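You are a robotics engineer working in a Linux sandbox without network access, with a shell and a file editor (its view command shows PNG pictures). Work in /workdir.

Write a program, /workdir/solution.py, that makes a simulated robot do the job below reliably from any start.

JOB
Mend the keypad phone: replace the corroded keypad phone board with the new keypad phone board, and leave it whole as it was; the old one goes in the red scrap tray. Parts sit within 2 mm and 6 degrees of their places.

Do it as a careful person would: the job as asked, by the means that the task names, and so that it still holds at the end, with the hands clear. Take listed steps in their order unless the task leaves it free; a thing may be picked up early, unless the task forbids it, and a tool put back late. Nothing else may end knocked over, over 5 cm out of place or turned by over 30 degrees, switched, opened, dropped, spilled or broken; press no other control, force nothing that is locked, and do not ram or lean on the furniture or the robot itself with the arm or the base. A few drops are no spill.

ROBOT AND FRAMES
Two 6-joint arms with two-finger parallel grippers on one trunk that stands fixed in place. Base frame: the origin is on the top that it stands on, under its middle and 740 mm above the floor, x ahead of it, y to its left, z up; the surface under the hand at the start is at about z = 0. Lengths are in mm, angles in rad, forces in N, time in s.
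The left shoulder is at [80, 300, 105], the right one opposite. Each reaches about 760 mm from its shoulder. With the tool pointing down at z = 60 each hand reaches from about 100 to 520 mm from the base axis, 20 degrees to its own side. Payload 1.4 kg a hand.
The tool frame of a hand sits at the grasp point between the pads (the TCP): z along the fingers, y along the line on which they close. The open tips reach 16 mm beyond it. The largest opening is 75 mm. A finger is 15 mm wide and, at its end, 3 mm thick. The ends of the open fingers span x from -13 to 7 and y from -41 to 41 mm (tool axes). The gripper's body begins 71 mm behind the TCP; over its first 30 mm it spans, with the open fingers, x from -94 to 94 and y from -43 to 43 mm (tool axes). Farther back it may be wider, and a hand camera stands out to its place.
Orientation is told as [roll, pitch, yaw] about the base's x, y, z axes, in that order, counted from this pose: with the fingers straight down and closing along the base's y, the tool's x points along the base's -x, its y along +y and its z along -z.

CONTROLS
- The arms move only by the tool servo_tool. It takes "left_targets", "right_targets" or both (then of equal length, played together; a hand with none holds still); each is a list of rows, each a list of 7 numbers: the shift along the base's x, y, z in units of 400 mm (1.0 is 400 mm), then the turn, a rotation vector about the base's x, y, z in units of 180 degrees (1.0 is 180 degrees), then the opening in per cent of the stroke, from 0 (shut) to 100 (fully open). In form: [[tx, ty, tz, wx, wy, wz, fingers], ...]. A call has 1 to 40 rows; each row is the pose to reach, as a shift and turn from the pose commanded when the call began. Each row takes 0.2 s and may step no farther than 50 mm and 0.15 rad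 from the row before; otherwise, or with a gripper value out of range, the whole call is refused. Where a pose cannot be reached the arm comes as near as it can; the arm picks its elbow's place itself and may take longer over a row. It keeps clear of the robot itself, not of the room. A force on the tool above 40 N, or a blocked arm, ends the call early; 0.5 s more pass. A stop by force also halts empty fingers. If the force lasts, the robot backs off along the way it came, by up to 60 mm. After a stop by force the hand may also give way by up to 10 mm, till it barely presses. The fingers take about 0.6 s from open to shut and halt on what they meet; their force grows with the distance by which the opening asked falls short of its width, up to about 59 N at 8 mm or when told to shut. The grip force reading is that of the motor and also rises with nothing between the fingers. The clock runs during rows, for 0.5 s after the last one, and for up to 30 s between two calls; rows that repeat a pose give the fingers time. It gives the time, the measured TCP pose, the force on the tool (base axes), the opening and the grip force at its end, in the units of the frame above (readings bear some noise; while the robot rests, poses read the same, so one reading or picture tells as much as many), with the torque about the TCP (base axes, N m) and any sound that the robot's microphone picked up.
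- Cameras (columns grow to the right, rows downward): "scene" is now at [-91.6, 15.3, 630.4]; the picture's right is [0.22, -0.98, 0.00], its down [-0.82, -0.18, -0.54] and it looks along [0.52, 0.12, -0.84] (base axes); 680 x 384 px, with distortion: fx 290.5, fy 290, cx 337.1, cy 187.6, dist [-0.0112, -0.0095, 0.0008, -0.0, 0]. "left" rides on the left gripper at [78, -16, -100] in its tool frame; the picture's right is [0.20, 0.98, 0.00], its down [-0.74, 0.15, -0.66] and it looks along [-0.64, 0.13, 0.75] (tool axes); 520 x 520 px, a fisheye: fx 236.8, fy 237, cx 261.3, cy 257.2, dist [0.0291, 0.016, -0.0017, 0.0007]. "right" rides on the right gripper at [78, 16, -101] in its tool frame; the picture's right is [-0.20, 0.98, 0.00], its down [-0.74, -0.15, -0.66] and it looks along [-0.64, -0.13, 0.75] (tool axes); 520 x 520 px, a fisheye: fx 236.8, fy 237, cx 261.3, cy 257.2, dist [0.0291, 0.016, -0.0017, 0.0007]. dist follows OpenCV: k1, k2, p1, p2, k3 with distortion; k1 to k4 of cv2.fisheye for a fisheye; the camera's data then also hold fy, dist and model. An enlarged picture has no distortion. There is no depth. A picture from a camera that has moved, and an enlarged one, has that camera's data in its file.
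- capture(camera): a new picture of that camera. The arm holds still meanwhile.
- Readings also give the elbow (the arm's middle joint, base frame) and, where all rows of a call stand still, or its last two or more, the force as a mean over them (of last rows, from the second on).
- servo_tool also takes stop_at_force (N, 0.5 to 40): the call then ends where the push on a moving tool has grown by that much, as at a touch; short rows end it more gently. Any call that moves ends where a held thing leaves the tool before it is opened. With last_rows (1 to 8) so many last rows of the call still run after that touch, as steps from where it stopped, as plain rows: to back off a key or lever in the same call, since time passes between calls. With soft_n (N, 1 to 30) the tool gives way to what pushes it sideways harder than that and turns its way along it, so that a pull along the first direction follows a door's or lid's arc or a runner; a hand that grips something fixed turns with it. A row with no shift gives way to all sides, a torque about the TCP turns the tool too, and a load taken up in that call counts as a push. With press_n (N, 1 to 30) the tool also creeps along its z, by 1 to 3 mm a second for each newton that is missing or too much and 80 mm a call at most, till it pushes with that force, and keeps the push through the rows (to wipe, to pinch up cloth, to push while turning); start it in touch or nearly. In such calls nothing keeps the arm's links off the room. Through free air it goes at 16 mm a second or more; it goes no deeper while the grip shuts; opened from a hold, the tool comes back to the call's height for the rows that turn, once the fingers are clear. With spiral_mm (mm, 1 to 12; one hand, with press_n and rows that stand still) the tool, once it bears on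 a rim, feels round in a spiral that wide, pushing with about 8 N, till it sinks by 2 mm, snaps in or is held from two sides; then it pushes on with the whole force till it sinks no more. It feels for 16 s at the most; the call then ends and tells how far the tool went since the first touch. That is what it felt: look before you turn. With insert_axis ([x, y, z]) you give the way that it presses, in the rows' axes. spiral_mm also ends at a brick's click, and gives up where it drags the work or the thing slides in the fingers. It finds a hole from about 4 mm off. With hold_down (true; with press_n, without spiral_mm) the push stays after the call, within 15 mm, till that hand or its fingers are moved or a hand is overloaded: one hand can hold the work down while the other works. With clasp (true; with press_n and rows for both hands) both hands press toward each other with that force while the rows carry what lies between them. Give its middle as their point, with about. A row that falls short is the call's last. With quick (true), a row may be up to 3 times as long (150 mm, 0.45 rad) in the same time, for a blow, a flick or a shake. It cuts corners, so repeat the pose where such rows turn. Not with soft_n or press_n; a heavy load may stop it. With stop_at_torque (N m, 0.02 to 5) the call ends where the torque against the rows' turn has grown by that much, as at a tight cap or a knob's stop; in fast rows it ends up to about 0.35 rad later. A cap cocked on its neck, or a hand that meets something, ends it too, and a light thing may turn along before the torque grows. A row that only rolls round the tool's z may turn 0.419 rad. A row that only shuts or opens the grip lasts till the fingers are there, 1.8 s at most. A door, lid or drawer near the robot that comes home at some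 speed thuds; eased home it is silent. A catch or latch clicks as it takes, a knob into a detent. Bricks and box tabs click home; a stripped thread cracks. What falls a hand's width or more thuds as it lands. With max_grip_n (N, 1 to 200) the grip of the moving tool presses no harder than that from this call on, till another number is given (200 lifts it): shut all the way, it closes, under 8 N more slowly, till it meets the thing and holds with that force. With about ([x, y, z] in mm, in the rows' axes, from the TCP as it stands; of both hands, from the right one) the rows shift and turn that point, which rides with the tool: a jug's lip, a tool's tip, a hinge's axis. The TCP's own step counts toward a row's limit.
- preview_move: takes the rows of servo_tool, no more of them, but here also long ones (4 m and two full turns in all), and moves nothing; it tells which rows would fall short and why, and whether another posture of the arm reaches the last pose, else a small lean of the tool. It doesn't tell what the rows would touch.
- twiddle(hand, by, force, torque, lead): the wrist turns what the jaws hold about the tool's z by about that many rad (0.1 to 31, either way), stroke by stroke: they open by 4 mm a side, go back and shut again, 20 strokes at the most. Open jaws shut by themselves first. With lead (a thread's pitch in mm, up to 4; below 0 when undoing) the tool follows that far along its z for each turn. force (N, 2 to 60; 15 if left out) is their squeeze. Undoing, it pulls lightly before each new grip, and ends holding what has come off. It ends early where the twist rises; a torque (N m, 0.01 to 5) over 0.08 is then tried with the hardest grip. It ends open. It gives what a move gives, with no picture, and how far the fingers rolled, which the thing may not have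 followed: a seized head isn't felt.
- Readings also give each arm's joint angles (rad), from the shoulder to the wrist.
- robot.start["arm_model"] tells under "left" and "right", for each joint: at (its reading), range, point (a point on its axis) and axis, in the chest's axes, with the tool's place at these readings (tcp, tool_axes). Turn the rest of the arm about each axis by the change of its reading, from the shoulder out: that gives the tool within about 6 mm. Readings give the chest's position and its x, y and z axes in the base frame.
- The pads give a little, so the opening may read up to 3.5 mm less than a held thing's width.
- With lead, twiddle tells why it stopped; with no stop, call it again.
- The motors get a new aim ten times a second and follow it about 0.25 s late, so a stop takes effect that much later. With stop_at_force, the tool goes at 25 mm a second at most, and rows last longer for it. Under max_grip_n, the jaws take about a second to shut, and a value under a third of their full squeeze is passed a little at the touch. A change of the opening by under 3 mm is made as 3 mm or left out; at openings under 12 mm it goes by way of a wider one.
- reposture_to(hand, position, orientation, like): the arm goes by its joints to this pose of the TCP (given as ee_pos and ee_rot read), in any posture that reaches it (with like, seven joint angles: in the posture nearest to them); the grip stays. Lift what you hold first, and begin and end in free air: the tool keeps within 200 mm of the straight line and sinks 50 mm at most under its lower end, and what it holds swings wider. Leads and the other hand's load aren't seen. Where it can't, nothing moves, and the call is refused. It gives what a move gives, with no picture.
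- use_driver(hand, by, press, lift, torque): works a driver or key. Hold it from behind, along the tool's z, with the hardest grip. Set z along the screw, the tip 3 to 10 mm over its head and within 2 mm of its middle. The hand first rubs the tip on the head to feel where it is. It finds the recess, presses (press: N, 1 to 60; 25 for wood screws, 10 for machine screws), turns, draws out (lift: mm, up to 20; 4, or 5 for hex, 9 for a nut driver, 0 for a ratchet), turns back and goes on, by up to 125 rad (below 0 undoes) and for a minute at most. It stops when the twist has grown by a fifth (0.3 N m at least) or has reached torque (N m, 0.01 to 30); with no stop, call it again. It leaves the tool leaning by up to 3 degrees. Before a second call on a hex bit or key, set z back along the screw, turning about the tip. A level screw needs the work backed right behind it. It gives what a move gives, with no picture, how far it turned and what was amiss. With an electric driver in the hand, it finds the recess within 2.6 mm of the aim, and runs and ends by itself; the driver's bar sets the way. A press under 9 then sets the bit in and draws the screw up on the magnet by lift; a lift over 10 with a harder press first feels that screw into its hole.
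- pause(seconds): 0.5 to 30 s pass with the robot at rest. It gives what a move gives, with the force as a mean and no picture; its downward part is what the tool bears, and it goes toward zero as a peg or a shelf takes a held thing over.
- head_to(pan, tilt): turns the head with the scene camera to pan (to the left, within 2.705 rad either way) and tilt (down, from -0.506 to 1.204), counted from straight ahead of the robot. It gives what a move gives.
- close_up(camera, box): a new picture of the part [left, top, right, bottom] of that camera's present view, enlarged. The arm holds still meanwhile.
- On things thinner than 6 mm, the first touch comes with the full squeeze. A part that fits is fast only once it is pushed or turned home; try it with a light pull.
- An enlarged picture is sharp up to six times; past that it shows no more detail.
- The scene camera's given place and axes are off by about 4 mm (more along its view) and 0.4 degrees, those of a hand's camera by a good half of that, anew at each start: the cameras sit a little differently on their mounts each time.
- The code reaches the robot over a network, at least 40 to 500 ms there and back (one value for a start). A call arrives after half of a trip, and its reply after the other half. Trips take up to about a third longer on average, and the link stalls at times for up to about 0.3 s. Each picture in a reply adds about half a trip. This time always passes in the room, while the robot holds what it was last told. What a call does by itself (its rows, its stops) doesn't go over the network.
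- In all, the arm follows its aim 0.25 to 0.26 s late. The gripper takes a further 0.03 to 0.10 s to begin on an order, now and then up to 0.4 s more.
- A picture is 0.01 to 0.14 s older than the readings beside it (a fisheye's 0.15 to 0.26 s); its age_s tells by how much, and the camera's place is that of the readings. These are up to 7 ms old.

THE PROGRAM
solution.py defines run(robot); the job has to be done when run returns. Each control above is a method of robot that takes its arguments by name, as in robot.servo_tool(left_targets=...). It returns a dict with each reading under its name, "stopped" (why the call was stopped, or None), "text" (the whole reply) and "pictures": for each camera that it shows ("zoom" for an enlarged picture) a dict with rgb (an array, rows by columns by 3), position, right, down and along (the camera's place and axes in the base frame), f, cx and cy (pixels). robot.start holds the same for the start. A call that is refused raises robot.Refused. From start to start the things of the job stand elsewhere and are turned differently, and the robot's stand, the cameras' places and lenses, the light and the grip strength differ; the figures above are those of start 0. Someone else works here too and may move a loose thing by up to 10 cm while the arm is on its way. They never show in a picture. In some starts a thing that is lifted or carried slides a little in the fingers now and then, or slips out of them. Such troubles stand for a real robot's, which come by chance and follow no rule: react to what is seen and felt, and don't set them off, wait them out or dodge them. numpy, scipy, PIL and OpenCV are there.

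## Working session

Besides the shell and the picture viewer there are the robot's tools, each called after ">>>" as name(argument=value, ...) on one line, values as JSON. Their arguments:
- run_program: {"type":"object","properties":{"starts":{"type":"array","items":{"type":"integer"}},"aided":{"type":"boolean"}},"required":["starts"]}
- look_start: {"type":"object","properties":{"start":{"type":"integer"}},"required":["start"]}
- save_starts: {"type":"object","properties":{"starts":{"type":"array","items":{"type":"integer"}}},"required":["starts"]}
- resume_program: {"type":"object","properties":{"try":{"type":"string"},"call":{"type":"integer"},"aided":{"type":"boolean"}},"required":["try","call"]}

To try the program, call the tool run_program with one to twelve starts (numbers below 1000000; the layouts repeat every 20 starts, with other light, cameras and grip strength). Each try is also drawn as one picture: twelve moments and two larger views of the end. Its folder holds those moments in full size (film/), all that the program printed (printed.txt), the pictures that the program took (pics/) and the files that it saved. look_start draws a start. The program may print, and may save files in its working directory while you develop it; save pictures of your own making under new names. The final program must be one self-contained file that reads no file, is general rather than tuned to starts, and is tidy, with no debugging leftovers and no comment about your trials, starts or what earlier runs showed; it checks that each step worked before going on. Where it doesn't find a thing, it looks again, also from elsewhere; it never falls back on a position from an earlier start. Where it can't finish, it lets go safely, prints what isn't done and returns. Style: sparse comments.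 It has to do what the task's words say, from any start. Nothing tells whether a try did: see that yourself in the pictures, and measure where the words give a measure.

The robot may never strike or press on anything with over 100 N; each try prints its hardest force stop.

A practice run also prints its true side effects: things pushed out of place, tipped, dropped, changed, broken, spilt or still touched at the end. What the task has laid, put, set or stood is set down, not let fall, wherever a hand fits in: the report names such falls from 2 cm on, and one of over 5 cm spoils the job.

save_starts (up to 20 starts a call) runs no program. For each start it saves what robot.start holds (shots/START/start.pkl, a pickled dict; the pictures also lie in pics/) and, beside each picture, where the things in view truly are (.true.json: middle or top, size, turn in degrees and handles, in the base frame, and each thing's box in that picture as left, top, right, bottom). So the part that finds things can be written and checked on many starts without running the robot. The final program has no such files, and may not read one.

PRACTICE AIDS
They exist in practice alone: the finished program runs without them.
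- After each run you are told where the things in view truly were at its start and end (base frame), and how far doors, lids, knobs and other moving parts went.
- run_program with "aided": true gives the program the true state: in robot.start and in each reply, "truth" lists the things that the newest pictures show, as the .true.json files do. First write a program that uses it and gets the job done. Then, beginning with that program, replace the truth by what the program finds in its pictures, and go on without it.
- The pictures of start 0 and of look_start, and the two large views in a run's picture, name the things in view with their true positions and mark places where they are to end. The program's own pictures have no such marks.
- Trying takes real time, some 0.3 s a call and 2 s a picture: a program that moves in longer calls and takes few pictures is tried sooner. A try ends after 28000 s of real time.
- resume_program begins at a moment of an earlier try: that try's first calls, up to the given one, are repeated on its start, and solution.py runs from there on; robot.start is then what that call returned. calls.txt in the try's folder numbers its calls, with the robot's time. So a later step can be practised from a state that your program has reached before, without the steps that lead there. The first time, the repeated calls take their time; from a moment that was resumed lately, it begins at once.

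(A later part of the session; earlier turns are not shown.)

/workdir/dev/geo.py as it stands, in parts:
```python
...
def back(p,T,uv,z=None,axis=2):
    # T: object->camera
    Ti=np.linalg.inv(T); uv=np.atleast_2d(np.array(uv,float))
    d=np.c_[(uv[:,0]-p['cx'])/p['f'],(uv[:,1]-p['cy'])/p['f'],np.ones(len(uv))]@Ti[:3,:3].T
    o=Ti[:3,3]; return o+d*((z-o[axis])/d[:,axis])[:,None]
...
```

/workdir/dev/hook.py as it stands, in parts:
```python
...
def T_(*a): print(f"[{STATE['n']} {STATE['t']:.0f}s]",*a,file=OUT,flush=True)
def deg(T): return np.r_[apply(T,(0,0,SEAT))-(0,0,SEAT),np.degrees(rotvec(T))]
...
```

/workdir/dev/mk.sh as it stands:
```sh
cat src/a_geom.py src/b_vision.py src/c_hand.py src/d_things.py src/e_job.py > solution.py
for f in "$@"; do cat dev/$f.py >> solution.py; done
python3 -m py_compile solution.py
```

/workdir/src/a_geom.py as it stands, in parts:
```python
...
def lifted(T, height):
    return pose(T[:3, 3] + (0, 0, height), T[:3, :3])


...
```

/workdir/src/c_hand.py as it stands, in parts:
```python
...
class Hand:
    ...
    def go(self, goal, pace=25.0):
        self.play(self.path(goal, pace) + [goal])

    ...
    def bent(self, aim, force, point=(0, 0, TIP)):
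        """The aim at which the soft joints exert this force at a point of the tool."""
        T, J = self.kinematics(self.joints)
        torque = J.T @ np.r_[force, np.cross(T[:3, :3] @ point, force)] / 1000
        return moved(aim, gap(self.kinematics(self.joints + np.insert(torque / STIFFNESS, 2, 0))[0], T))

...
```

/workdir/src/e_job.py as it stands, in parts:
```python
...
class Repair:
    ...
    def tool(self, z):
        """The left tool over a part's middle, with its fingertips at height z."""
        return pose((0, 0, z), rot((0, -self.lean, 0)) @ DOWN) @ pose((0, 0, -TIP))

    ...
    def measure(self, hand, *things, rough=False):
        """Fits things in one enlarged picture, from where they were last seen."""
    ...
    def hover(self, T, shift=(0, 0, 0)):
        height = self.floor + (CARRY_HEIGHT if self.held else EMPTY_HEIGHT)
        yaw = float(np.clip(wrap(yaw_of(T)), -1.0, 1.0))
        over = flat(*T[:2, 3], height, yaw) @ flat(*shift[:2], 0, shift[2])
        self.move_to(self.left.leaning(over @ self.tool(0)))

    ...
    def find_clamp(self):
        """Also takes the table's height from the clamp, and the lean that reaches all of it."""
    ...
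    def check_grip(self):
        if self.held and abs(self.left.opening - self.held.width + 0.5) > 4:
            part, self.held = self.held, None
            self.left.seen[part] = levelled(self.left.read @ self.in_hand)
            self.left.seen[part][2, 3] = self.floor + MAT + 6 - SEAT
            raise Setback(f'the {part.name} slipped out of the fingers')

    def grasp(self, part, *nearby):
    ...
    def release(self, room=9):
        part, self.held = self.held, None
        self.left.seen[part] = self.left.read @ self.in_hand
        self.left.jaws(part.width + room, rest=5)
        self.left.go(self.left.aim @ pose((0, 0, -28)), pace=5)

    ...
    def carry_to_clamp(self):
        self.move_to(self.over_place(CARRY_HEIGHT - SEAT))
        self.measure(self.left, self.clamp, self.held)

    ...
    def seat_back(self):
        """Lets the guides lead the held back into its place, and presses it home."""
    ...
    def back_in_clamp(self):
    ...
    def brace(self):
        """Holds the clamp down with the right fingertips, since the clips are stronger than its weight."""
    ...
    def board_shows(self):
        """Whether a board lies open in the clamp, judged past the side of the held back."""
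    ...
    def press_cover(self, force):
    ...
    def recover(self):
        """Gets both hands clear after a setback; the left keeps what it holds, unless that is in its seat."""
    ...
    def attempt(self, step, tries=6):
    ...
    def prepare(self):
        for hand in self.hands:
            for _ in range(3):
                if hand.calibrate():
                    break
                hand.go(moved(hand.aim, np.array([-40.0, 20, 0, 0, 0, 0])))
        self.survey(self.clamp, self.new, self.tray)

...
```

```bash
cd /workdir && cut -c1-170 runs/031_start114/trace.txt | sed -n '220,400p' | grep -v "line_up\|  m l"; python3 dev/see.py 3 1 031_114:162,170,172,174,175,180; cat runs/031_start114/printed.txt | head -30
```

```text
[263 582s]   pull 10.7 41.3 [-7.7  3.9 -5.5]
[264 583s]   pull 13.1 41.9 [-3.   1.5 -6.7]
[265 584s]   pull 16.1 41.9 [-3.   2.8 -7.3]
[266 585s]   pull 18.3 42.7 [ 3.5 -2.5 -6.6]
[267 586s]   pull 21.5 42.5 [-3.6  1.7 -9.1]
[268 588s]   pull 24.3 42.7 [ -5.1   3.5 -12.4]
[269 588s]   pull 26.9 43.1 [ -3.1   2.5 -10.2]
[270 590s]   pull 29.7 43.3 [ -4.9   2.5 -12.7]
[271 591s] HEARD pop, pop
[271 591s]   pull 15.6 60.4 [ 2.7 -2.3 -1.3]
[272 592s]   travel l [394. 118.  62.] miss [ 8.9 -2.1  7.4] [-1.  -2.1 -0. ] calls 1
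[274 592s] shows False
[274 592s] > carry_to_clamp
[275 594s]   travel l [389.  74.  68.] miss [ 7.6 -2.5  2.2] [-0.3 -1.1  0.2] calls 1
[276 594s] > seat_back
[284 621s] HEARD snap
[285 624s] pressed 28 6 [ 1.1  0.2 -0.7]
[286 625s]   pull 10.0 41.9 [-4.1  2.3 -6.4]
[287 626s]   pull 12.5 42.4 [-4.5  2.2 -7.3]
[288 627s]   pull 15.5 42.4 [-3.2  1.3 -6.8]
[289 628s]   pull 18.5 42.4 [-6.   3.  -9.2]
[290 629s]   pull 21.3 42.6 [ -4.8   3.1 -10.1]
[291 630s]   pull 24.0 42.9 [ -4.2   2.9 -10.1]
[292 631s]   pull 26.7 43.2 [ -3.3   2.6 -10.7]
[293 632s]   pull 29.5 43.4 [ -4.9   2.6 -12.2]
[294 633s] HEARD pop
[294 633s]   pull 8.1 67.8 [ 0.  -0.3 -2.1]
[295 635s]   travel l [396. 117.  66.] miss [ 8.  -1.9  3.6] [-0.9 -1.9 -0.3] calls 1
[297 635s] shows False
[297 635s] > carry_to_clamp
[298 637s]   travel l [390.  75.  69.] miss [ 6.6 -3.8  2.7] [-0.3 -1.1 -0. ] calls 1
[299 637s] > seat_back
[310 675s] HEARD snap
[311 677s] pressed 28 7 [-0.6  1.2 -0.4]
[312 678s]   pull 9.9 41.8 [-7.   2.9 -5.9]
[313 679s]   pull 12.6 42.1 [-3.6  2.9 -5.9]
[314 680s]   pull 15.3 42.4 [-4.3  2.3 -6.9]
[315 681s]   pull 18.1 42.6 [ 0.7 -1.2 -6.6]
[316 682s]   pull 21.1 42.6 [-3.3  1.8 -8.7]
[317 683s]   pull 23.2 43.5 [ 1.6 -0.8 -9.1]
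[318 684s]   pull 25.8 43.9 [ 2.8 -1.6 -9.2]
[319 686s]   pull 29.1 43.6 [ -4.5   2.6 -11.9]
[320 686s]   pull 31.8 43.9 [ -7.3   3.9 -16.3]
[321 688s] HEARD pop
[321 688s]   pull 18.2 60.5 [ 3.7 -2.1 -0.5]
[322 689s]   travel l [396. 117.  64.] miss [ 7.9 -1.6  5.8] [-0.9 -1.8 -0. ] calls 1
[324 689s] shows False
[324 689s] > carry_to_clamp
[325 692s]   travel l [390.  72.  68.] miss [ 6.9 -0.4  2.8] [-0.6 -1.1  0.1] calls 1
[326 692s] > seat_back
[340 735s] HEARD snap
[341 737s] pressed 28 8 [-5.2  2.5 -2. ]
[342 738s]   pull 10.2 42.1 [-4.1  2.9 -4.5]
[343 739s]   pull 13.0 42.3 [-5.   4.5 -7.4]
[344 740s]   pull 15.9 42.4 [-5.8  2.9 -7.9]
[345 741s]   pull 18.6 42.7 [-3.8  3.  -6.4]
[346 742s]   pull 21.7 42.6 [-5.2  2.4 -7.7]
[347 743s]   pull 24.4 42.9 [-4.6  1.9 -9.9]
[348 744s]   pull 26.9 43.4 [-4.4  2.5 -9.4]
[349 745s]   pull 29.8 43.5 [ -4.8   2.2 -11.7]
[350 746s] HEARD pop
[350 746s]   pull 18.5 57.8 [ 2.7 -2.6 -2.1]
[351 748s]   travel l [398. 116.  64.] miss [ 6.7 -0.7  5.7] [-0.6 -1.8 -0. ] calls 1
[353 748s] shows False
[353 748s] > carry_to_clamp
[354 750s] REACH row 3 (row 3: joint 4 at its end (1 is at the shoulder); short by 6.0 mm and 0.0 rad)
[354 750s] ! carry_to_clamp a move of the left arm was cut short
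[354 750s] ! open_phone a move of the left arm was cut short
[354 750s] > recover
[355 751s] > unbrace
[358 762s]   travel r [ 299. -397.  145.] miss [ 0.7 -3.3  4.9] [0.3 0.5 0. ] calls 1
[358 762s] > open_phone
[358 762s] > find phone clamp
[362 768s] ! find phone clamp the left hand has not arrived
[362 768s] ! find_clamp the left hand has not arrived
[362 768s] ! open_phone the left hand has not arrived
[362 768s] > recover
[363 769s] > unbrace
[363 769s] > open_phone
[363 769s] > find phone clamp
[364 771s]   travel l [420. 137.  65.] miss [-11.4   3.1   4. ] [ 0.9  2.2 -0.2] calls 1
[365 771s]   glance left phone clamp True [398.58  67.1   -5.19] -10 [0.82, 1.1, 1.21, 1.18, 1.03, 0.63, 0.45, 0.35, 0.34]
[366 771s]   lean 0 floor 1.1
[366 771s] > fetch back of the phone
[368 775s]   travel l [420. 110.  71.] miss [-13.8   4.4   0.7] [ 1.2  2.9 -0.1] calls 1
[370 775s] shows False
[370 775s] > carry_to_clamp
[371 777s]   travel l [409.  65.  69.] miss [-13.7   5.5   1.7] [ 1.5  2.9 -0.1] calls 1
[372 777s] > seat_back
[389 827s] HEARD snap
[390 830s] pressed 28 9 [ 3.2 -0.8  1.3]
[390 830s] ! open_phone the phone had come out of the clamp
[390 830s] > withdraw
[390 830s] > recover
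[391 831s] > release
[395 838s] > unbrace
[396 842s]   travel l [353. 393. 112.] miss [-13.4   6.8   0.5] [ 0.9  2.8 -0.1] calls 1
none 174
14S 12S 14S 12S REACH 141 row 1 (row 1: joint 4 at its end (1 is at the shoulder); short by 4.0 mm and 0.0 rad)
a move of the left arm was cut short; trying again
REACH 144 row 6 (row 6: joint 4 at its end (1 is at the shoulder); short by 6.0 mm and 0.0 rad)
the back of the phone is not where it was; trying again
S the phone had come out of the clamp; trying again
13S 12S 16S 12S REACH 354 row 3 (row 3: joint 4 at its end (1 is at the shoulder); short by 6.0 mm and 0.0 rad)
a move of the left arm was cut short; trying again
the left hand has not arrived; trying again
S Stopped, as the phone had come out of the clamp. Not done: open the phone, lay its back aside, scrap the corroded board, fit the new board, close the phone.
```

View /workdir/pics/m.png

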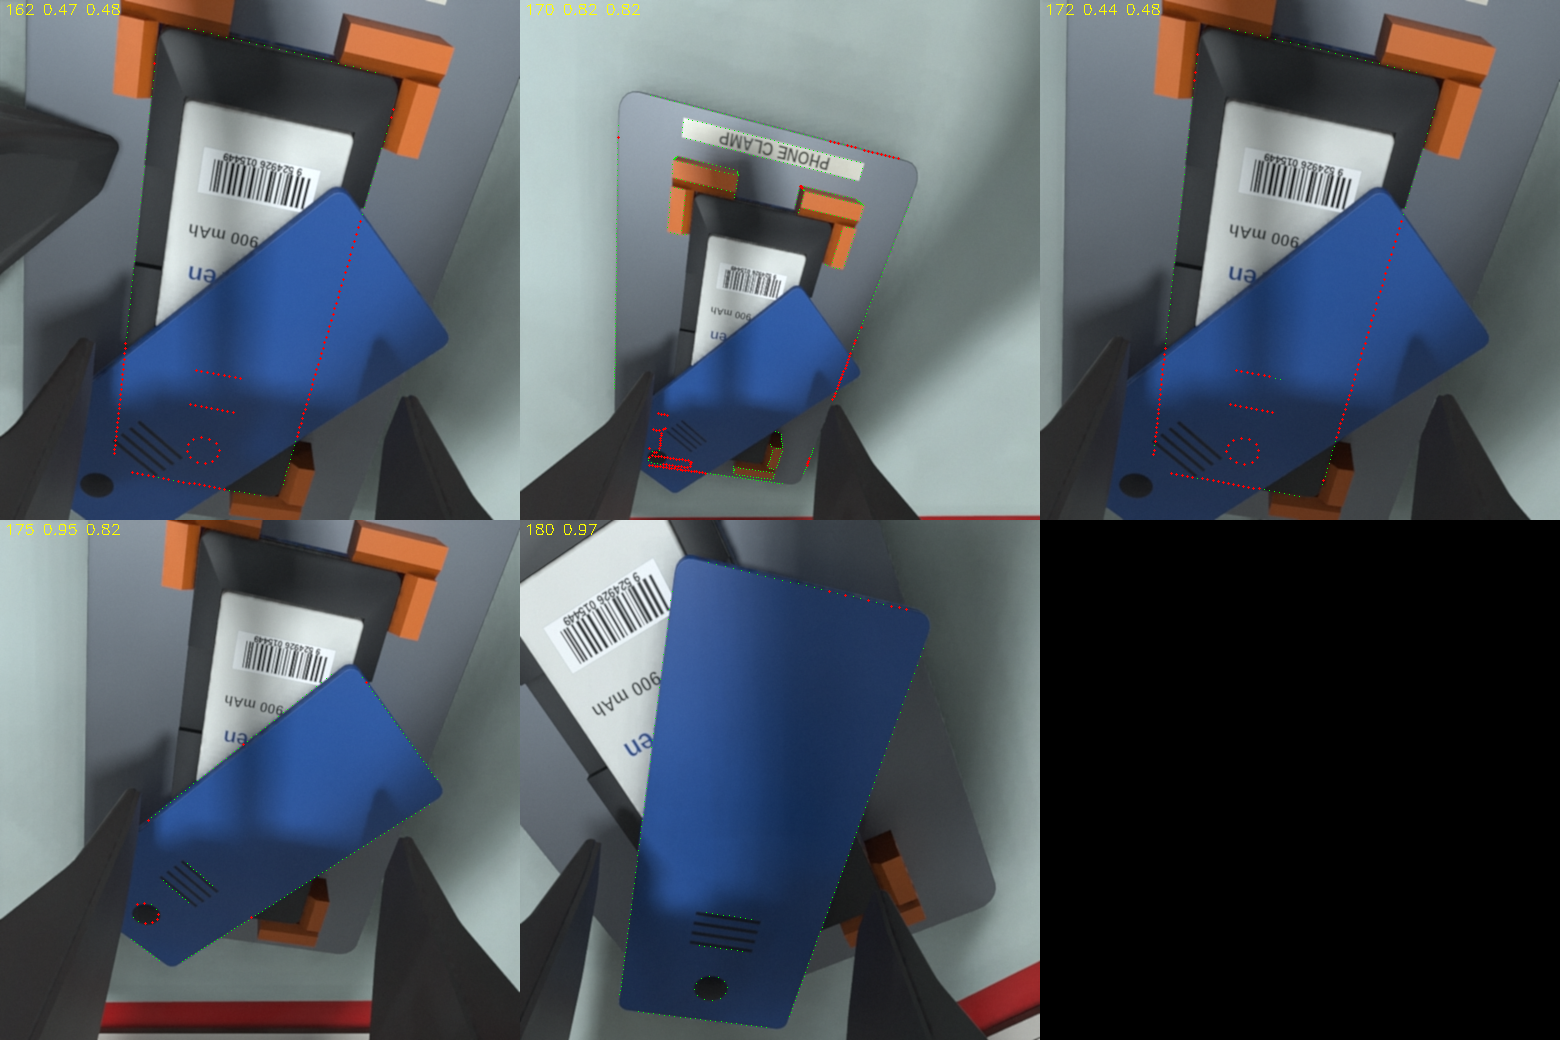

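```bash
cd /workdir && ls old; ls runs | awk -F_ '{a[$1]=a[$1]" "$2} END{for(k in a) print k,a[k]}' | sort; cat dev/x2.py dev/x3.py; for r in runs/02[2-9]_* runs/03*; do echo "$r: $(head -c 150 $r/printed.txt | tr '\n' '|')"; done
```

```text
a_geom.py
b_vision.py
c_hand.py
c_hand_024.py
e_job_024.py
src_030
002  start3
003  start0
004  start0
005  start9
006  start9
007  start9
008  start0 start16 start3 start4 start9
009  start0
010  start0
011  start0 start3
012  start0 start3 start5 start9
013  start0 start8
014  start0 start15 start3 start5
015  start1 start15 start2 start35 start4 start6 start7 start8
016  start1 start15 start4 start8
017  start1 start15 start4 start7
018  start1 start15 start4 start7
019  start15
020  start0 start15
021  start0
022  start15
023  start15
024  start12 start15
025  start1 start15 start4 start7
026  start1 start15 start4 start7
027  start12 start15 start9
028  start12 start15 start4 start7
029  start0 start1 start15 start2 start3 start4
030  start1 start10 start11 start3 start5 start6 start8 start9
031  start107 start112 start113 start114 start116 start117 start118 start119

class X(Repair):
    XR,TILT,XL=-2,45,21
    def brace_pose(self, y, z, x=None):
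        clamp = self.right.seen[self.clamp]
        tips = apply(clamp, (self.XR if x is None else x, y, z))
        away = tips - self.right.model['point'][0]
        askew = wrap(math.atan2(away[1], away[0]) - math.pi / 2 - yaw_of(clamp))
        swivel = np.clip(min(-0.3,0.3*askew), askew - 0.26, askew + 1.0)
        axes = clamp[:3, :3] @ rot((0, 0, swivel)) @ rot((math.radians(self.TILT), 0, 0)) @ DOWN
        return pose(tips, axes) @ pose((0, 0, -TIP))
    def near(self,H,D):
        hand=self.right
        for y, z, within in ((-36, 25, 1.0), (-31, 21, 0.8)):
            hand.settle(self.brace_pose(y, z), within,3); self.measure(hand, self.clamp)
        touch = moved(hand.aim, gap(self.brace_pose(-25, 19), hand.read))
        axes = hand.seen[self.clamp][:3, :3]
        a=hand.bent(touch,axes@(0,4,-2)); b=hand.bent(touch,axes@(0,H,-D))
        hand.play(hand.path(touch, 2) + hand.path(a,3,touch)+ hand.shake(a, 0.7, 6)+hand.path(b,4,a)+hand.shake(b,0.7,8))
        f=axes.T@STATE['right']; self.measure(hand,self.clamp)
        return apply(inv(hand.seen[self.clamp])@hand.read,(0,0,16)).round(1).tolist(), f.round().astype(int).tolist()
    def what(s):
        r=s.robot.close_up(camera='left',box=[150,60,370,280]); t={x['name'][:8]:x for x in r['truth'] if 'centre' in x}
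        return ' '.join(f"{k[-3:]}{t[k]['centre'][2]:.0f}/{t[k]['tilt']}" for k in ('blue fro','black mi','blue bat') if k in t)
    def run(self):
        L,R=self.left,self.right
        L.calibrate(); R.calibrate(); self.survey(self.clamp); self.find_clamp(); L.seen[self.back]=L.seen[self.clamp]
        self.move_to(PARK['left'])
        R.seen[self.clamp] = levelled(L.seen[self.clamp]); R.seen[self.clamp][2, 3] = 0
        R.travel(self.brace_pose(-40, 90, -30), 90); self.glance(R, self.clamp, R.seen[self.clamp]); self.measure(R, self.clamp, rough=True)
        R.grip=0; R.settle(self.brace_pose(-50,35),2); self.measure(R,self.clamp)
        self.hover(L.seen[self.clamp]); self.measure(L,self.clamp,self.back); self.grasp(self.back,self.XL,self.clamp)
        for k in range(5):
          try:
            b=self.near(8,11)
            start,level=L.aim,L.read[2,3]; self.sounds.clear(); o=[]
            for h in range(9,58,3):
                n=len(self.sounds); f=-STATE['left'][2]; z=L.read[2,3]-level; L.go(lifted(start,h))
                if self.sounds[n:]: o.append(f"h{h}f{f:.0f}z{z:.0f}"+''.join(x[0] for x in self.sounds[n:]))
                if L.read[2,3]>level+12: break
            w=self.what(); print(*b,' '.join(o),'|',w,end=' ')
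            R.go(self.brace_pose(-50,35),pace=4); print('|',self.what()[:9],end=' ')
          except Stop:
            R.note(STATE['last']); R.aim=R.read.copy(); L.note(STATE['last']); L.aim=L.read.copy()
            R.go(self.brace_pose(-50,35),pace=4)
          self.stack=self.old.top
          for j in range(2):
            with suppress(Setback): self.measure(L,self.clamp,self.back); break
            self.raise_by(10)
          self.line_up(19,1.5); self.line_up(12.5,0.8); self.sounds.clear(); self.sink(14); self.press(28); self.stack=self.back.top
          self.measure(L,self.clamp,self.back); print(self.sounds,self.what())
def _run(robot): X(robot).run()

np.set_printoptions(precision=2, suppress=True, linewidth=200)
import pickle
def run(robot):
    H=Hand(robot,'left',[]); rng=np.random.default_rng(1); LOG=[]
    base=flat(380,90,60,-0.5)@pose((0,0,0),DOWN)
    H.travel(base,80)
    def play(tag,poses):
        H.play(poses); LOG.append((tag,H.aim.copy(),H.read.copy(),H.joints.copy()))
    def err(g): m=gap(g,H.read); return max(abs(m)*EVEN)
    J=H.kinematics(H.joints)[1]
    # slow sweep of all joints
    for a in list(np.arange(0,24,2))+list(np.arange(24,-24,-2))+list(np.arange(-24,1,2)):
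        play('sweep',[moved(base,J@np.ones(6)*a*1e-3)])
    out={}
    for k in range(4):
        g=moved(base,np.r_[rng.normal(size=3)*6,rng.normal(size=3)*.02]); e=[]
        play('int',H.path(g,4)+[g])
        for i in range(16):
            e.append(err(g))
            if e[-1]<0.25: break
            play('int',[moved(H.aim,gap(g,H.read))])
        print('int',np.round(e,1))
    for size in (1,1.6,2.4):
        ms=[]
        for k in range(6):
            g=moved(base,np.r_[rng.normal(size=3)*3,rng.normal(size=3)*.01])
            play(f'sh{size}',H.path(g,4)+H.shake(g,size,int(14*size))); ms.append(gap(g,H.read)*EVEN)
        print('shake',size,np.std(ms,0))
    pickle.dump((LOG,H.model),open('log.pkl','wb'))
runs/022_start15: the phone clamp is not where it was; trying again|REACH 63 row 9 (row 9: the arm would meet the other arm; short by 3.0 mm and 0.017 rad)|pull 14.5; R
runs/023_start15: A [-21.9 -11.2  -5.2  -3.9   7.4   0.1] False [0.5 1.  0.  0.6 1.3 0.8 0.2]|B [-3.9 -0.9  4.5  0.1  0.6  0.1] False [0.5 1.  0.  0.6 1.3 0.8 0.2]|C [0
runs/024_start12: pull 15.7; REACH 120 row 3 (row 3: joint 4 at its end (1 is at the shoulder); short by 10.0 mm and 0.0 rad)|a move of the left arm was cut short; tryi
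runs/024_start15: pull 14.4; REACH 94 row 1 (row 1: the arm can't take that pose from this posture; short by 12.0 mm and 0.0 rad|a move of the left arm was cut short; t
runs/025_start1: [-26.2, -26.1, 19.4] [-2.0, -7.0, 11.0] 7 3p {'fro': (31.0, 2), ' mi': (35.0, 2)} CRASH on.py", line 1136, in run|    self.stack=self.old.top; self.me
runs/025_start15: [-26.2, -27.1, 19.0] [-0.0, -7.0, 12.0] 5 3p {'fro': (31.0, 2), ' mi': (35.0, 2)} ['snap']|[-25.8, -27.1, 19.0] [0.0, -7.0, 10.0] 6 1p {'fro': (22.0, 
runs/025_start4: [-25.2, -26.1, 19.2] [-1.0, -6.0, 12.0] 8 2p {'fro': (35.0, 3), ' mi': (39.0, 3)} []|[-24.9, -25.9, 19.3] [0.0, -6.0, 12.0] 5 1 {'fro': (38.0, 0), ' m
runs/025_start7: [-25.4, -25.5, 19.0] [-0.0, -6.0, 12.0] 7 12 1p {'fro': (50.0, 1), ' mi': (54.0, 1)} ['snap']|STOP 69 stopped in row 3 (right hand): the force on the 
runs/026_start1: [-2.6, -25.0, 19.7] [-1, -8, 10] h15f8z1p | fro22/0  mi38/0 bat44/0 | fro22/0   [] fro22/0  mi27/1 bat33/1|[-2.7, -24.1, 20.3] [-1, -7, 10]  | fro22/0
runs/026_start15: [-3.7, -26.2, 19.2] [2, -8, 10] h18f9z0p h24f12z1p h27f11z3s h36f12z6p | fro23/3  mi49/3 bat55/3 | fro23/0   ['snap'] fro22/0  mi27/1 bat33/1|[-3.3, -
runs/026_start4: [-2.5, -25.3, 19.7] [0, -7, 11] h15f8z1p | fro22/0  mi40/0 bat46/0 | fro22/0   ['snap'] fro22/0  mi26/0 bat31/0|[-1.4, -25.3, 19.7] [-2, -7, 10] h21f1
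runs/026_start7: [-1.2, -23.7, 19.1] [0, -5, 8] h15f5z0p h30f14z1p | fro22/0  mi51/1 bat57/1 | fro22/0   ['snap'] fro22/0  mi26/0 bat31/0|[-2.1, -23.8, 19.1] [-1, -5, 
runs/027_start12: int [1.8 1.  0.9 1.4 1.4 1.6 0.6 0.5 1.2 1.3 0.8 0.9 1.1 0.5 0.5 0.3]|int [1.3 1.1 0.8 0.7 0.7 0.5 1.6 2.1 1.6 1.5 0.7 1.1 1.3 0.6 1.2 0.9]|int [2.2 0
runs/027_start15: int [0.5 1.3 1.  2.6 2.4 2.7 1.4 0.9 1.8 1.1 1.  0.9 0.6 0.9 1.8 0.3]|int [2.1 0.9 0.6 1.7 1.  1.  1.3 0.3 0.4 0.4 0.3 1.2 1.2 0.9 0.5 1.2]|int [2.4 0
runs/027_start9: int [0.8 0.5 0.4 0.9 0.3 0.3 0.6 0.7 0.8 0.5 0.5 0.7 1.  1.  1.1 1.5]|int [1.6 0.3 0.8 0.8 0.3 0.4 1.1 1.3 1.1 0.4 0.2]|int [1.8 0.4 0.8 0.3 2.4 1.9 0
runs/028_start12: 1F the back has not gone between the guides; trying again|the back has not gone between the guides; trying again|The phone is mended.|
runs/028_start15: 9S 16F REACH 109 row 5 (row 5: the arm can't take that pose from this posture; short by 5.0 mm and 0.0 rad)|a move of the left arm was cut short; tryi
runs/028_start4: 9S 12F REACH 104 row 1 (row 1: the arm can't take that pose from this posture; short by 6.0 mm and 0.035 ra|a move of the left arm was cut short; tryi
runs/028_start7: 11S 14S 14S 12S 14S 11F the back has not gone between the guides; trying again|the back has not gone between the guides; trying again|the back has not
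runs/029_start0: 14S 13F The phone is mended.|
runs/029_start1: 0S 14F the corroded board is not where it was; trying again|the new board is not where it was; trying again|the new board is not where it was; trying 
runs/029_start15: 12S 12F The phone is mended.|
runs/029_start2: 11F The phone is mended.|
runs/029_start3: 1F the new board is not where it was; trying again|the new board is not where it was; trying again|the new board is not where it was; trying again|the
runs/029_start4: 10S 14F The phone is mended.|
runs/030_start1: 10S 12F The phone is mended.|
runs/030_start10: 9S 19F The phone is mended.|
runs/030_start11: 12F The phone is mended.|
runs/030_start3: 2F the new board is not on its pins; trying again|The phone is mended.|
runs/030_start5: 12F The phone is mended.|
runs/030_start6: 12F The phone is mended.|
runs/030_start8: 2F The phone is mended.|
runs/030_start9: 14F The phone is mended.|
runs/031_start107: 12F The phone is mended.|
runs/031_start112: 11F The phone is mended.|
runs/031_start113: 14S 14S 16F The phone is mended.|
runs/031_start114: 14S 12S 14S 12S REACH 141 row 1 (row 1: joint 4 at its end (1 is at the shoulder); short by 4.0 mm and 0.0 rad)|a move of the left arm was cut short; 
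runs/031_start116: 12S 11F The phone is mended.|
runs/031_start117: 16S 17F STOP 66 stopped in row 9 (left hand): the held thing left the tool; the commanded pose is now the |a move of the left arm was cut short; tryin
runs/031_start118: 11S 13F The phone is mended.|
runs/031_start119: 12S 15F The phone is mended.|
```

```bash
cd /workdir && for r in runs/02[56]_*; do echo "== $r"; cut -c1-200 $r/printed.txt | head -8; done; for r in runs/028_* runs/029_* runs/03*; do echo "== $r: $(grep -E 'HEARD|shows|  pull' $r/trace.txt | awk '/HEARD/{sub(/.*HEARD /,""); printf "%s@%s ", $0, last} /  pull/{last=$4} /shows/{printf "%s | ", ($4=="True"?"F":"S")}' | cut -c1-260)"; done
```

```text
== runs/025_start1
[-26.2, -26.1, 19.4] [-2.0, -7.0, 11.0] 7 3p {'fro': (31.0, 2), ' mi': (35.0, 2)} CRASH on.py", line 1136, in run
    self.stack=self.old.top; self.measure(L,self.clamp,self.back)
                             ~~~~~~~~~~~~^^^^^^^^^^^^^^^^^^^^^^^^
  File "solution.py", line 1052, in g
    try: r=f(s,*a,**k)
           ~^^^^^^^^^^
  File "solution.py", line 660, in measure
    raise Setback(f'the {thing.name} is not where it was')
== runs/025_start15
[-26.2, -27.1, 19.0] [-0.0, -7.0, 12.0] 5 3p {'fro': (31.0, 2), ' mi': (35.0, 2)} ['snap']
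[-25.8, -27.1, 19.0] [0.0, -7.0, 10.0] 6 1p {'fro': (22.0, 0), ' mi': (44.0, 0)} ['snap']
[-26.3, -26.8, 19.0] [1.0, -6.0, 11.0] 8 5p 1 {'fro': (49.0, 2), ' mi': (53.0, 2)} ['snap']
[-25.8, -27.1, 19.0] [-0.0, -8.0, 10.0] 7 2p {'fro': (22.0, 0), ' mi': (43.0, 0)} ['snap']
[-25.9, -26.8, 19.1] [4.0, -7.0, 10.0] 8 3p {'fro': (34.0, 2), ' mi': (38.0, 2)} ['snap']
== runs/025_start4
[-25.2, -26.1, 19.2] [-1.0, -6.0, 12.0] 8 2p {'fro': (35.0, 3), ' mi': (39.0, 3)} []
[-24.9, -25.9, 19.3] [0.0, -6.0, 12.0] 5 1 {'fro': (38.0, 0), ' mi': (42.0, 0)} ['snap']
[-25.7, -26.2, 19.3] [0.0, -8.0, 11.0] 5 2p {'fro': (22.0, 0), ' mi': (44.0, 0)} ['snap']
[-25.7, -26.1, 19.3] [-2.0, -8.0, 11.0] 7 8p 2 {'fro': (49.0, 3), ' mi': (53.0, 3)} ['snap']
[-25.4, -26.3, 19.2] [-2.0, -7.0, 10.0] 6 0p {'fro': (22.0, 0), ' mi': (43.0, 0)} []
== runs/025_start7
[-25.4, -25.5, 19.0] [-0.0, -6.0, 12.0] 7 12 1p {'fro': (50.0, 1), ' mi': (54.0, 1)} ['snap']
STOP 69 stopped in row 3 (right hand): the force on the tool passed its limit at 40 N (the reading
CRASH ~~~~~~~^^
  File "solution.py", line 1132, in run
    n=len(self.sounds); L.play(L.path(lifted(start,h),4)); o.append(f"{-STATE['left'][2]:.0f}"+''.join(x[0] for x in self.sounds[n:]))
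                        ~~~~~~^^^^^^^^^^^^^^^^^^^^^^^^^^^
  File "solution.py", line 373, in play
    raise Stop(f'a move of the {self.side} arm was cut short')
== runs/026_start1
[-2.6, -25.0, 19.7] [-1, -8, 10] h15f8z1p | fro22/0  mi38/0 bat44/0 | fro22/0   [] fro22/0  mi27/1 bat33/1
[-2.7, -24.1, 20.3] [-1, -7, 10]  | fro22/0  mi42/1 bat47/1 | fro22/0   ['snap'] fro22/0  mi26/0 bat31/0
[-1.9, -25.0, 19.7] [-1, -7, 10] h33f14z3p h36f13z3ps | fro30/8  mi34/8 bat40/8 | fro53/7   ['snap'] fro22/0  mi26/0 bat31/0
[-3.4, -25.1, 19.6] [0, -6, 10] h12f6z0p | fro22/0  mi39/0 bat45/0 | fro22/0   ['snap'] fro22/0  mi26/0 bat31/0
[-2.4, -25.1, 19.8] [0, -8, 10] h30f14z2p h33f15z2p h39f13z6s | fro29/7  mi33/7 bat39/6 | fro55/5   ['pop', 'snap'] fro22/0  mi26/0 bat32/1
== runs/026_start15
[-3.7, -26.2, 19.2] [2, -8, 10] h18f9z0p h24f12z1p h27f11z3s h36f12z6p | fro23/3  mi49/3 bat55/3 | fro23/0   ['snap'] fro22/0  mi27/1 bat33/1
[-3.3, -26.2, 19.2] [1, -8, 10]  | fro22/0  mi40/2 bat46/2 | fro22/0   ['snap'] fro22/0  mi26/0 bat31/0
[-2.6, -26.2, 19.1] [-1, -6, 8] h18f9z1p h30f13z2p | fro28/6  mi32/6 bat43/3 | fro44/6   ['snap'] fro22/0  mi26/0 bat33/1
[-2.4, -26.2, 19.2] [-1, -6, 10] h27f14z2p | fro22/0  mi50/1 bat57/0 | fro22/0   ['snap'] fro22/0  mi26/0 bat33/1
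[-2.5, -26.2, 19.2] [1, -7, 10] h27f13z1p | fro29/8  mi34/8 bat45/3 | fro42/9   ['snap'] fro22/0  mi26/0 bat33/1
== runs/026_start4
[-2.5, -25.3, 19.7] [0, -7, 11] h15f8z1p | fro22/0  mi40/0 bat46/0 | fro22/0   ['snap'] fro22/0  mi26/0 bat31/0
[-1.4, -25.3, 19.7] [-2, -7, 10] h21f11z2p h30f12z2p | fro30/8  mi34/8 bat45/3 | fro48/8   ['snap'] fro22/0  mi26/0 bat33/1
[-1.4, -25.2, 19.4] [1, -7, 10] h27f13z2p | fro22/0  mi47/1 bat54/1 | fro22/0   ['snap'] fro22/0  mi26/0 bat33/1
[-2.1, -25.2, 19.5] [-2, -7, 9] h30f13z2p | fro29/7  mi33/7 bat46/3 | fro43/8   ['snap'] fro22/0  mi26/0 bat33/1
[-2.1, -25.2, 19.4] [1, -7, 11] h24f11z2p | fro22/0  mi44/1 bat52/1 | fro22/0   ['snap'] fro22/0  mi26/0 bat33/1
== runs/026_start7
[-1.2, -23.7, 19.1] [0, -5, 8] h15f5z0p h30f14z1p | fro22/0  mi51/1 bat57/1 | fro22/0   ['snap'] fro22/0  mi26/0 bat31/0
[-2.1, -23.8, 19.1] [-1, -5, 8] h36f16z2p | fro32/4  mi36/4 bat41/4 | fro53/5   ['snap'] fro22/0  mi26/0 bat31/0
[-1.4, -23.7, 19.0] [0, -5, 9] h12f6z0p h33f15z2ps | fro22/0  mi45/0 bat51/1 | fro22/0   ['snap'] fro22/0  mi26/0 bat31/0
[-1.8, -23.7, 19.0] [-1, -6, 9] h12f5z0p h27f12z1p h39f15z5s | fro35/3  mi39/3 bat45/2 | fro57/2   ['snap'] fro22/0  mi26/0 bat31/0
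[-1.9, -23.6, 18.9] [0, -5, 9] h12f7z0p h27f13z1p | fro22/0  mi39/1 bat44/1 | fro22/0   ['snap'] fro22/0  mi26/0 bat31/0
== runs/028_start12: pop@12.2 pop@17.7 F | snap@11.0 snap@11.0 pop@11.0 snap@11.0 
== runs/028_start15: pop@14.9 S | snap@5.5 pop@9.8 pop@31.5 F | snap@23.8 
== runs/028_start4: pop@14.5 S | snap@3.6 pop@18.0 F | 
== runs/028_start7: pop@17.1 S | snap@8.6 pop@10.9 pop@22.3 S | snap@2.7 pop@21.9 S | snap@2.6 pop@24.6 S | snap@13.4 pop@25.6 S | snap, snap@8.1 pop@19.8 F | snap@4.1 
== runs/029_start0: pop@11.2 pop@25.0 S | snap, snap@9.9 pop@18.8 F | pop@1.8 snap@1.8 snap@1.8 
== runs/029_start1: pop@10.7 S | snap@3.4 pop@13.5 pop@27.0 F | snap@3.7 
== runs/029_start15: pop@22.3 S | snap@11.9 pop@12.1 pop@20.4 F | snap@8.5 snap@8.5 
== runs/029_start2: pop@16.4 pop@22.1 F | snap@6.2 snap@6.2 
== runs/029_start3: pop@12.2 F | 
== runs/029_start4: pop@14.8 pop@17.5 S | snap@7.6 pop@22.4 F | snap@7.8 snap@7.8 
== runs/030_start1: pop@14.4 pop@17.3 S | snap@2.9 pop@24.0 F | snap@12.4 snap@12.4 
== runs/030_start10: pop@15.1 S | snap@4.5 pop@4.5 pop@34.6 F | snap@0.4 snap@0.4 
== runs/030_start11: pop@11.6 pop@27.6 F | snap@0.6 snap@0.6 
== runs/030_start3: pop, pop@13.4 F | snap@6.7 snap@6.7 
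== runs/030_start5: pop@14.1 pop@19.5 F | snap@12.0 snap@12.0 
== runs/030_start6: pop@24.6 F | snap@14.9 
== runs/030_start8: pop@11.8 F | snap@3.2 
== runs/030_start9: pop@17.4 pop@20.1 F | snap@6.3 snap@6.3 
== runs/031_start107: pop@20.2 F | snap@10.7 
== runs/031_start112: pop@13.3 pop@27.4 F | snap@15.9 snap@15.9 
== runs/031_start113: pop@11.8 pop@25.8 S | snap@5.8 pop@21.8 S | snap@12.3 pop@25.9 F | snap@4.8 snap@4.8 
== runs/031_start114: pop@11.2 pop@30.7 S | snap@14.2 pop@26.9 S | snap@16.4 pop@32.3 S | snap@14.0 pop@27.4 S | snap@16.3 S | snap@22.8 pop, pop@29.7 S | snap@15.6 pop@29.5 S | snap@8.1 pop@31.8 S | snap@18.2 pop@29.8 S | S | snap@18.5 
== runs/031_start116: pop@19.9 pop@25.6 S | snap@9.7 pop@19.6 F | snap@6.7 snap@6.7 
== runs/031_start117: pop@19.6 S | snap@1.7 pop@12.5 pop@23.7 F | snap@1.2 snap@1.2 
== runs/031_start118: pop@8.7 pop@20.2 S | snap, snap@8.1 pop@20.8 F | snap@7.7 
== runs/031_start119: pop@9.0 pop@23.2 S | snap@4.6 pop@27.1 F | snap, snap@5.7 
```

```bash
cd /workdir && cat > dev/x4.py <<'EOF'

class X(Repair):
    def tug(self,kind):
        hand=self.left; start,level=hand.aim,hand.read[2,3]; axes=hand.seen[self.clamp][:3,:3]; o=[]
        point={'C':(-25,0,13),'c':(25,0,13),'D':(0,15,13)}.get(kind,(0,0,13))
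        for f in np.arange(3,27,1.0):
            r=STATE['last']; F=axes.T@np.array(r['left_wrist_force']); M=axes.T@np.array(r['left_moment'])
            if kind=='A': aim=lifted(start,2.2*f)
            else: aim=hand.bent(start,axes@((0.45*f if kind=='E' else 0),0,f),point)
            hand.go(aim); self.check_grip()
            h=STATE['last'].get('heard')
            T_('  tug',kind,f,(hand.read[2,3]-level).round(1),(axes.T@hand.force).round(1),(axes.T@np.array(STATE['last']['left_moment'])).round(2))
            if h: o.append(f"{f:.0f}{''.join(w.strip()[0] for w in str(h).split(','))}")
            if hand.read[2,3]>level+4: break
        hand.go(lifted(start,30),pace=6)
        return f"{kind} {' '.join(o)} F{F.round().astype(int).tolist()} M{(100*M).round().astype(int).tolist()}".replace(', ',',')
    def run(self):
        L=self.left; self.prepare(); self.find_clamp(); self.lean+=math.radians(4); self.back_in_clamp(); self.brace()
        self.hover(L.seen[self.clamp])
        for kind in 'BABCBDBEBc':
            try:
                self.measure(L,self.clamp,self.back); self.grasp(self.back,self.clamp)
                s=self.tug(kind); print(s,end=' '); self.board_shows(); print('%.1f'%deg(self.tool(self.back.bite)@self.in_hand)[4],end=' ')
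                self.carry_to_clamp(); L.snaps=0; self.seat_back(); self.release(); self.press_cover(30); print('sn',L.snaps)
            except Setback as e:
                print(e)
                with suppress(Setback): self.recover()
                self.attempt(self.close_phone); self.brace(); self.hover(L.seen[self.clamp])
def _run(robot): X(robot).run()
EOF
sh dev/mk.sh hook x4
```

```text
(no output)
```

>>> run_program(starts=[114,7,13,10], aided=true)

```text
start 114: the program ran to its end; ended at 1397 s after 666 calls; force stops 0; side effects: keypad base is still touched; picture: runs/032_start114/film.png
truly, at the start (base frame, mm): phone clamp middle [395.0, 73.0, 18.0], turned -100.0 degrees; new keypad phone board middle [331.0, 315.0, 15.0], turned -89.0 degrees; blue front shell middle [395.0, 73.0, 22.0], turned -100.0 degrees; black middle frame middle [395.0, 73.0, 26.0], turned -100.0 degrees; blue battery cover middle [395.0, 73.0, 31.0], turned -100.0 degrees; red scrap tray inside top [335.0, -125.0, 8.0], turned -89.0 degrees; water damage lesson board middle [352.0, 145.0, 7.0], turned -89.0 degrees; red scrap tray middle [335.0, -125.0, 14.0], turned -89.0 degrees; leaflet middle [635.0, 150.0, 133.0], turned -90.0 degrees
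truly, at the end (base frame, mm): phone clamp middle [396.0, 75.0, 17.0], turned -100.0 degrees; new keypad phone board middle [331.0, 316.0, 15.0], turned -89.0 degrees; blue front shell middle [396.0, 75.0, 22.0], turned -100.0 degrees; black middle frame middle [396.0, 75.0, 26.0], turned -100.0 degrees; blue battery cover middle [396.0, 75.0, 31.0], turned -100.0 degrees; red scrap tray inside top [336.0, -124.0, 8.0], turned -89.0 degrees; water damage lesson board middle [353.0, 146.0, 7.0], turned -89.0 degrees; red scrap tray middle [336.0, -124.0, 14.0], turned -89.0 degrees; leaflet middle [635.0, 150.0, 133.0], turned -90.0 degrees
STOP 61 stopped in row 6 (left hand): the held thing left the tool; the commanded pose is now the 
a move of the left arm was cut short
the back of the phone slipped out of the fingers; trying again
A 5p 17p F[-2,1,-13] M[-21,-16,-4] S -1.8 sn 2
B 13p 18p F[0,-1,-16] M[1,5,-1] S 0.0 sn 2
C 19p F[-1,1,-17] M[-3,14,4] F 0.4 sn 1
B 11p 20p F[-3,2,-17] M[-2,8,8] S -0.2 sn 2
D 22p F[-1,-1,-18] M[-1,2,-5] S -0.0 sn 1
STOP 429 stopped in row 2 (left hand): the held thing left the tool; the commanded pose is now the 
a move of the left arm was cut short
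the back of the phone slipped out of the fingers; trying again
E 18p F[-9,0,-16] M[-4,25,-6] F 0.1 sn 1
B 18p F[-2,1,-16] M[0,7,-1] S -0.6 sn 1
c 17p F[1,0,-14] M[14,-4,-3] S 0.0 sn 1

start 7: the program ran to its end; ended at 1198 s after 569 calls; force stops 0; side effects: keypad base is still touched; picture: runs/032_start7/film.png
truly, at the start (base frame, mm): phone clamp middle [367.0, 154.0, 18.0], turned -132.0 degrees; new keypad phone board middle [329.0, 299.0, 15.0], turned -89.0 degrees; blue front shell middle [367.0, 154.0, 22.0], turned -132.0 degrees; black middle frame middle [367.0, 154.0, 26.0], turned -132.0 degrees; blue battery cover middle [367.0, 154.0, 31.0], turned -132.0 degrees; red scrap tray inside top [337.0, -141.0, 8.0], turned -89.0 degrees; red scrap tray middle [337.0, -141.0, 14.0], turned -89.0 degrees; water damage lesson board middle [352.0, 130.0, 7.0], turned -89.0 degrees; leaflet middle [635.0, 150.0, 133.0], turned -90.0 degrees
truly, at the end (base frame, mm): phone clamp middle [368.0, 156.0, 17.0], turned -133.0 degrees; new keypad phone board middle [330.0, 300.0, 15.0], turned -89.0 degrees; blue front shell middle [368.0, 156.0, 22.0], turned -133.0 degrees; black middle frame middle [368.0, 156.0, 26.0], turned -133.0 degrees; blue battery cover middle [368.0, 156.0, 31.0], turned -132.0 degrees; corroded keypad phone board middle [369.0, 156.0, 24.0], turned -132.0 degrees; red scrap tray inside top [338.0, -140.0, 8.0], turned -89.0 degrees; water damage lesson board middle [353.0, 131.0, 7.0], turned -89.0 degrees; leaflet middle [635.0, 150.0, 133.0], turned -90.0 degrees; red scrap tray middle [338.0, -140.0, 14.0], turned -89.0 degrees
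B 19pp F[0,0,-16] M[1,1,1] S 0.2 sn 2
A 8p 10p F[-3,-1,-13] M[18,-21,0] S -0.5 sn 2
B 20pp F[-2,-1,-19] M[2,6,0] F -0.2 sn 1
C 19pp F[-2,-1,-17] M[4,8,3] F 0.1 sn 1
B 19pp F[-3,0,-19] M[1,-4,1] F 0.2 sn 1
D 22p F[1,0,-18] M[-2,1,1] S 0.1 sn 1
B 20p F[1,0,-19] M[1,6,1] S 0.1 sn 1
E 17p F[0,2,-13] M[2,21,-3] F 0.2 sn 1
B 10p 17p F[0,0,-15] M[20,4,-4] S 0.1 sn 2
c 21pp F[2,1,-18] M[5,-4,1] F -0.3 the back has not gone between the guides

start 13: the program ran to its end; ended at 1121 s after 553 calls; force stops 0; side effects: keypad base is still touched; picture: runs/032_start13/film.png
truly, at the start (base frame, mm): phone clamp middle [320.0, 111.0, 18.0], turned -109.0 degrees; new keypad phone board middle [345.0, 320.0, 15.0], turned -90.0 degrees; blue front shell middle [320.0, 111.0, 22.0], turned -109.0 degrees; black middle frame middle [320.0, 111.0, 26.0], turned -109.0 degrees; blue battery cover middle [320.0, 111.0, 31.0], turned -109.0 degrees; red scrap tray inside top [345.0, -120.0, 8.0], turned -90.0 degrees; water damage lesson board middle [365.0, 150.0, 7.0], turned -90.0 degrees; red scrap tray middle [345.0, -120.0, 14.0], turned -90.0 degrees; leaflet middle [635.0, 150.0, 133.0], turned -90.0 degrees
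truly, at the end (base frame, mm): phone clamp middle [322.0, 112.0, 17.0], turned -109.0 degrees; new keypad phone board middle [346.0, 321.0, 15.0], turned -90.0 degrees; blue front shell middle [322.0, 112.0, 22.0], turned -109.0 degrees; black middle frame middle [322.0, 112.0, 26.0], turned -109.0 degrees; blue battery cover middle [322.0, 112.0, 31.0], turned -109.0 degrees; red scrap tray inside top [346.0, -119.0, 8.0], turned -90.0 degrees; water damage lesson board middle [366.0, 151.0, 7.0], turned -90.0 degrees; red scrap tray middle [346.0, -119.0, 14.0], turned -90.0 degrees; leaflet middle [635.0, 150.0, 133.0], turned -90.0 degrees
B 16p F[0,0,-14] M[1,10,1] F 0.0 sn 1
A 6p 10p F[-3,1,-11] M[-13,-21,4] S -0.7 sn 2
B 20p F[-2,1,-18] M[-3,0,2] F -0.5 sn 1
C 18p F[-3,1,-16] M[-1,5,5] F -0.4 sn 1
B 19p F[0,0,-16] M[1,9,-5] F -0.5 sn 1
D 18p F[-1,-1,-16] M[-7,7,-1] F -0.2 sn 1
B 21p F[0,-1,-18] M[-3,2,-5] F 0.5 sn 1
E 17p F[-6,-1,-15] M[0,32,2] F 0.5 sn 1
B 21p F[0,-1,-17] M[8,4,-2] F -0.3 sn 1
c 20p F[2,-1,-17] M[5,-2,0] F -0.6 sn 1

start 10: the program ran to its end; ended at 992 s after 528 calls; force stops 0; side effects: keypad base is still touched; picture: runs/032_start10/film.png
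truly, at the start (base frame, mm): phone clamp middle [352.0, 86.0, 18.0], turned -79.0 degrees; new keypad phone board middle [325.0, 341.0, 15.0], turned -89.0 degrees; blue front shell middle [352.0, 86.0, 22.0], turned -79.0 degrees; black middle frame middle [352.0, 86.0, 26.0], turned -79.0 degrees; blue battery cover middle [352.0, 86.0, 31.0], turned -79.0 degrees; red scrap tray inside top [333.0, -98.0, 8.0], turned -89.0 degrees; water damage lesson board middle [348.0, 172.0, 7.0], turned -89.0 degrees; red scrap tray middle [333.0, -98.0, 14.0], turned -89.0 degrees; leaflet middle [635.0, 200.0, 133.0], turned -90.0 degrees
truly, at the end (base frame, mm): phone clamp middle [352.0, 87.0, 17.0], turned -80.0 degrees; new keypad phone board middle [325.0, 342.0, 15.0], turned -89.0 degrees; blue front shell middle [352.0, 87.0, 22.0], turned -80.0 degrees; black middle frame middle [352.0, 87.0, 26.0], turned -80.0 degrees; blue battery cover middle [352.0, 87.0, 31.0], turned -80.0 degrees; red scrap tray inside top [333.0, -98.0, 8.0], turned -89.0 degrees; water damage lesson board middle [348.0, 172.0, 7.0], turned -89.0 degrees; red scrap tray middle [333.0, -98.0, 14.0], turned -89.0 degrees; leaflet middle [635.0, 200.0, 133.0], turned -90.0 degrees
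B 18p F[1,0,-15] M[2,9,0] S 0.1 sn 1
A 13p F[-3,3,-16] M[-16,-5,-3] S -0.4 sn 1
B 20pp F[0,-1,-17] M[7,6,1] S 0.3 sn 2
C 18p F[1,1,-17] M[0,16,1] F 0.3 sn 1
B 20pp F[-1,0,-18] M[4,8,0] S 0.5 sn 2
D 8p 17p F[5,-4,-16] M[7,10,1] S -0.5 sn 2
B 20p F[0,0,-19] M[6,15,-1] S -0.3 sn 1
E 17pp F[-8,1,-15] M[0,18,0] F 1.1 sn 1
B 20p F[2,-1,-18] M[8,10,-5] S 0.2 sn 1
c 17p F[3,-2,-14] M[28,9,-4] S 0.1 sn 1
```

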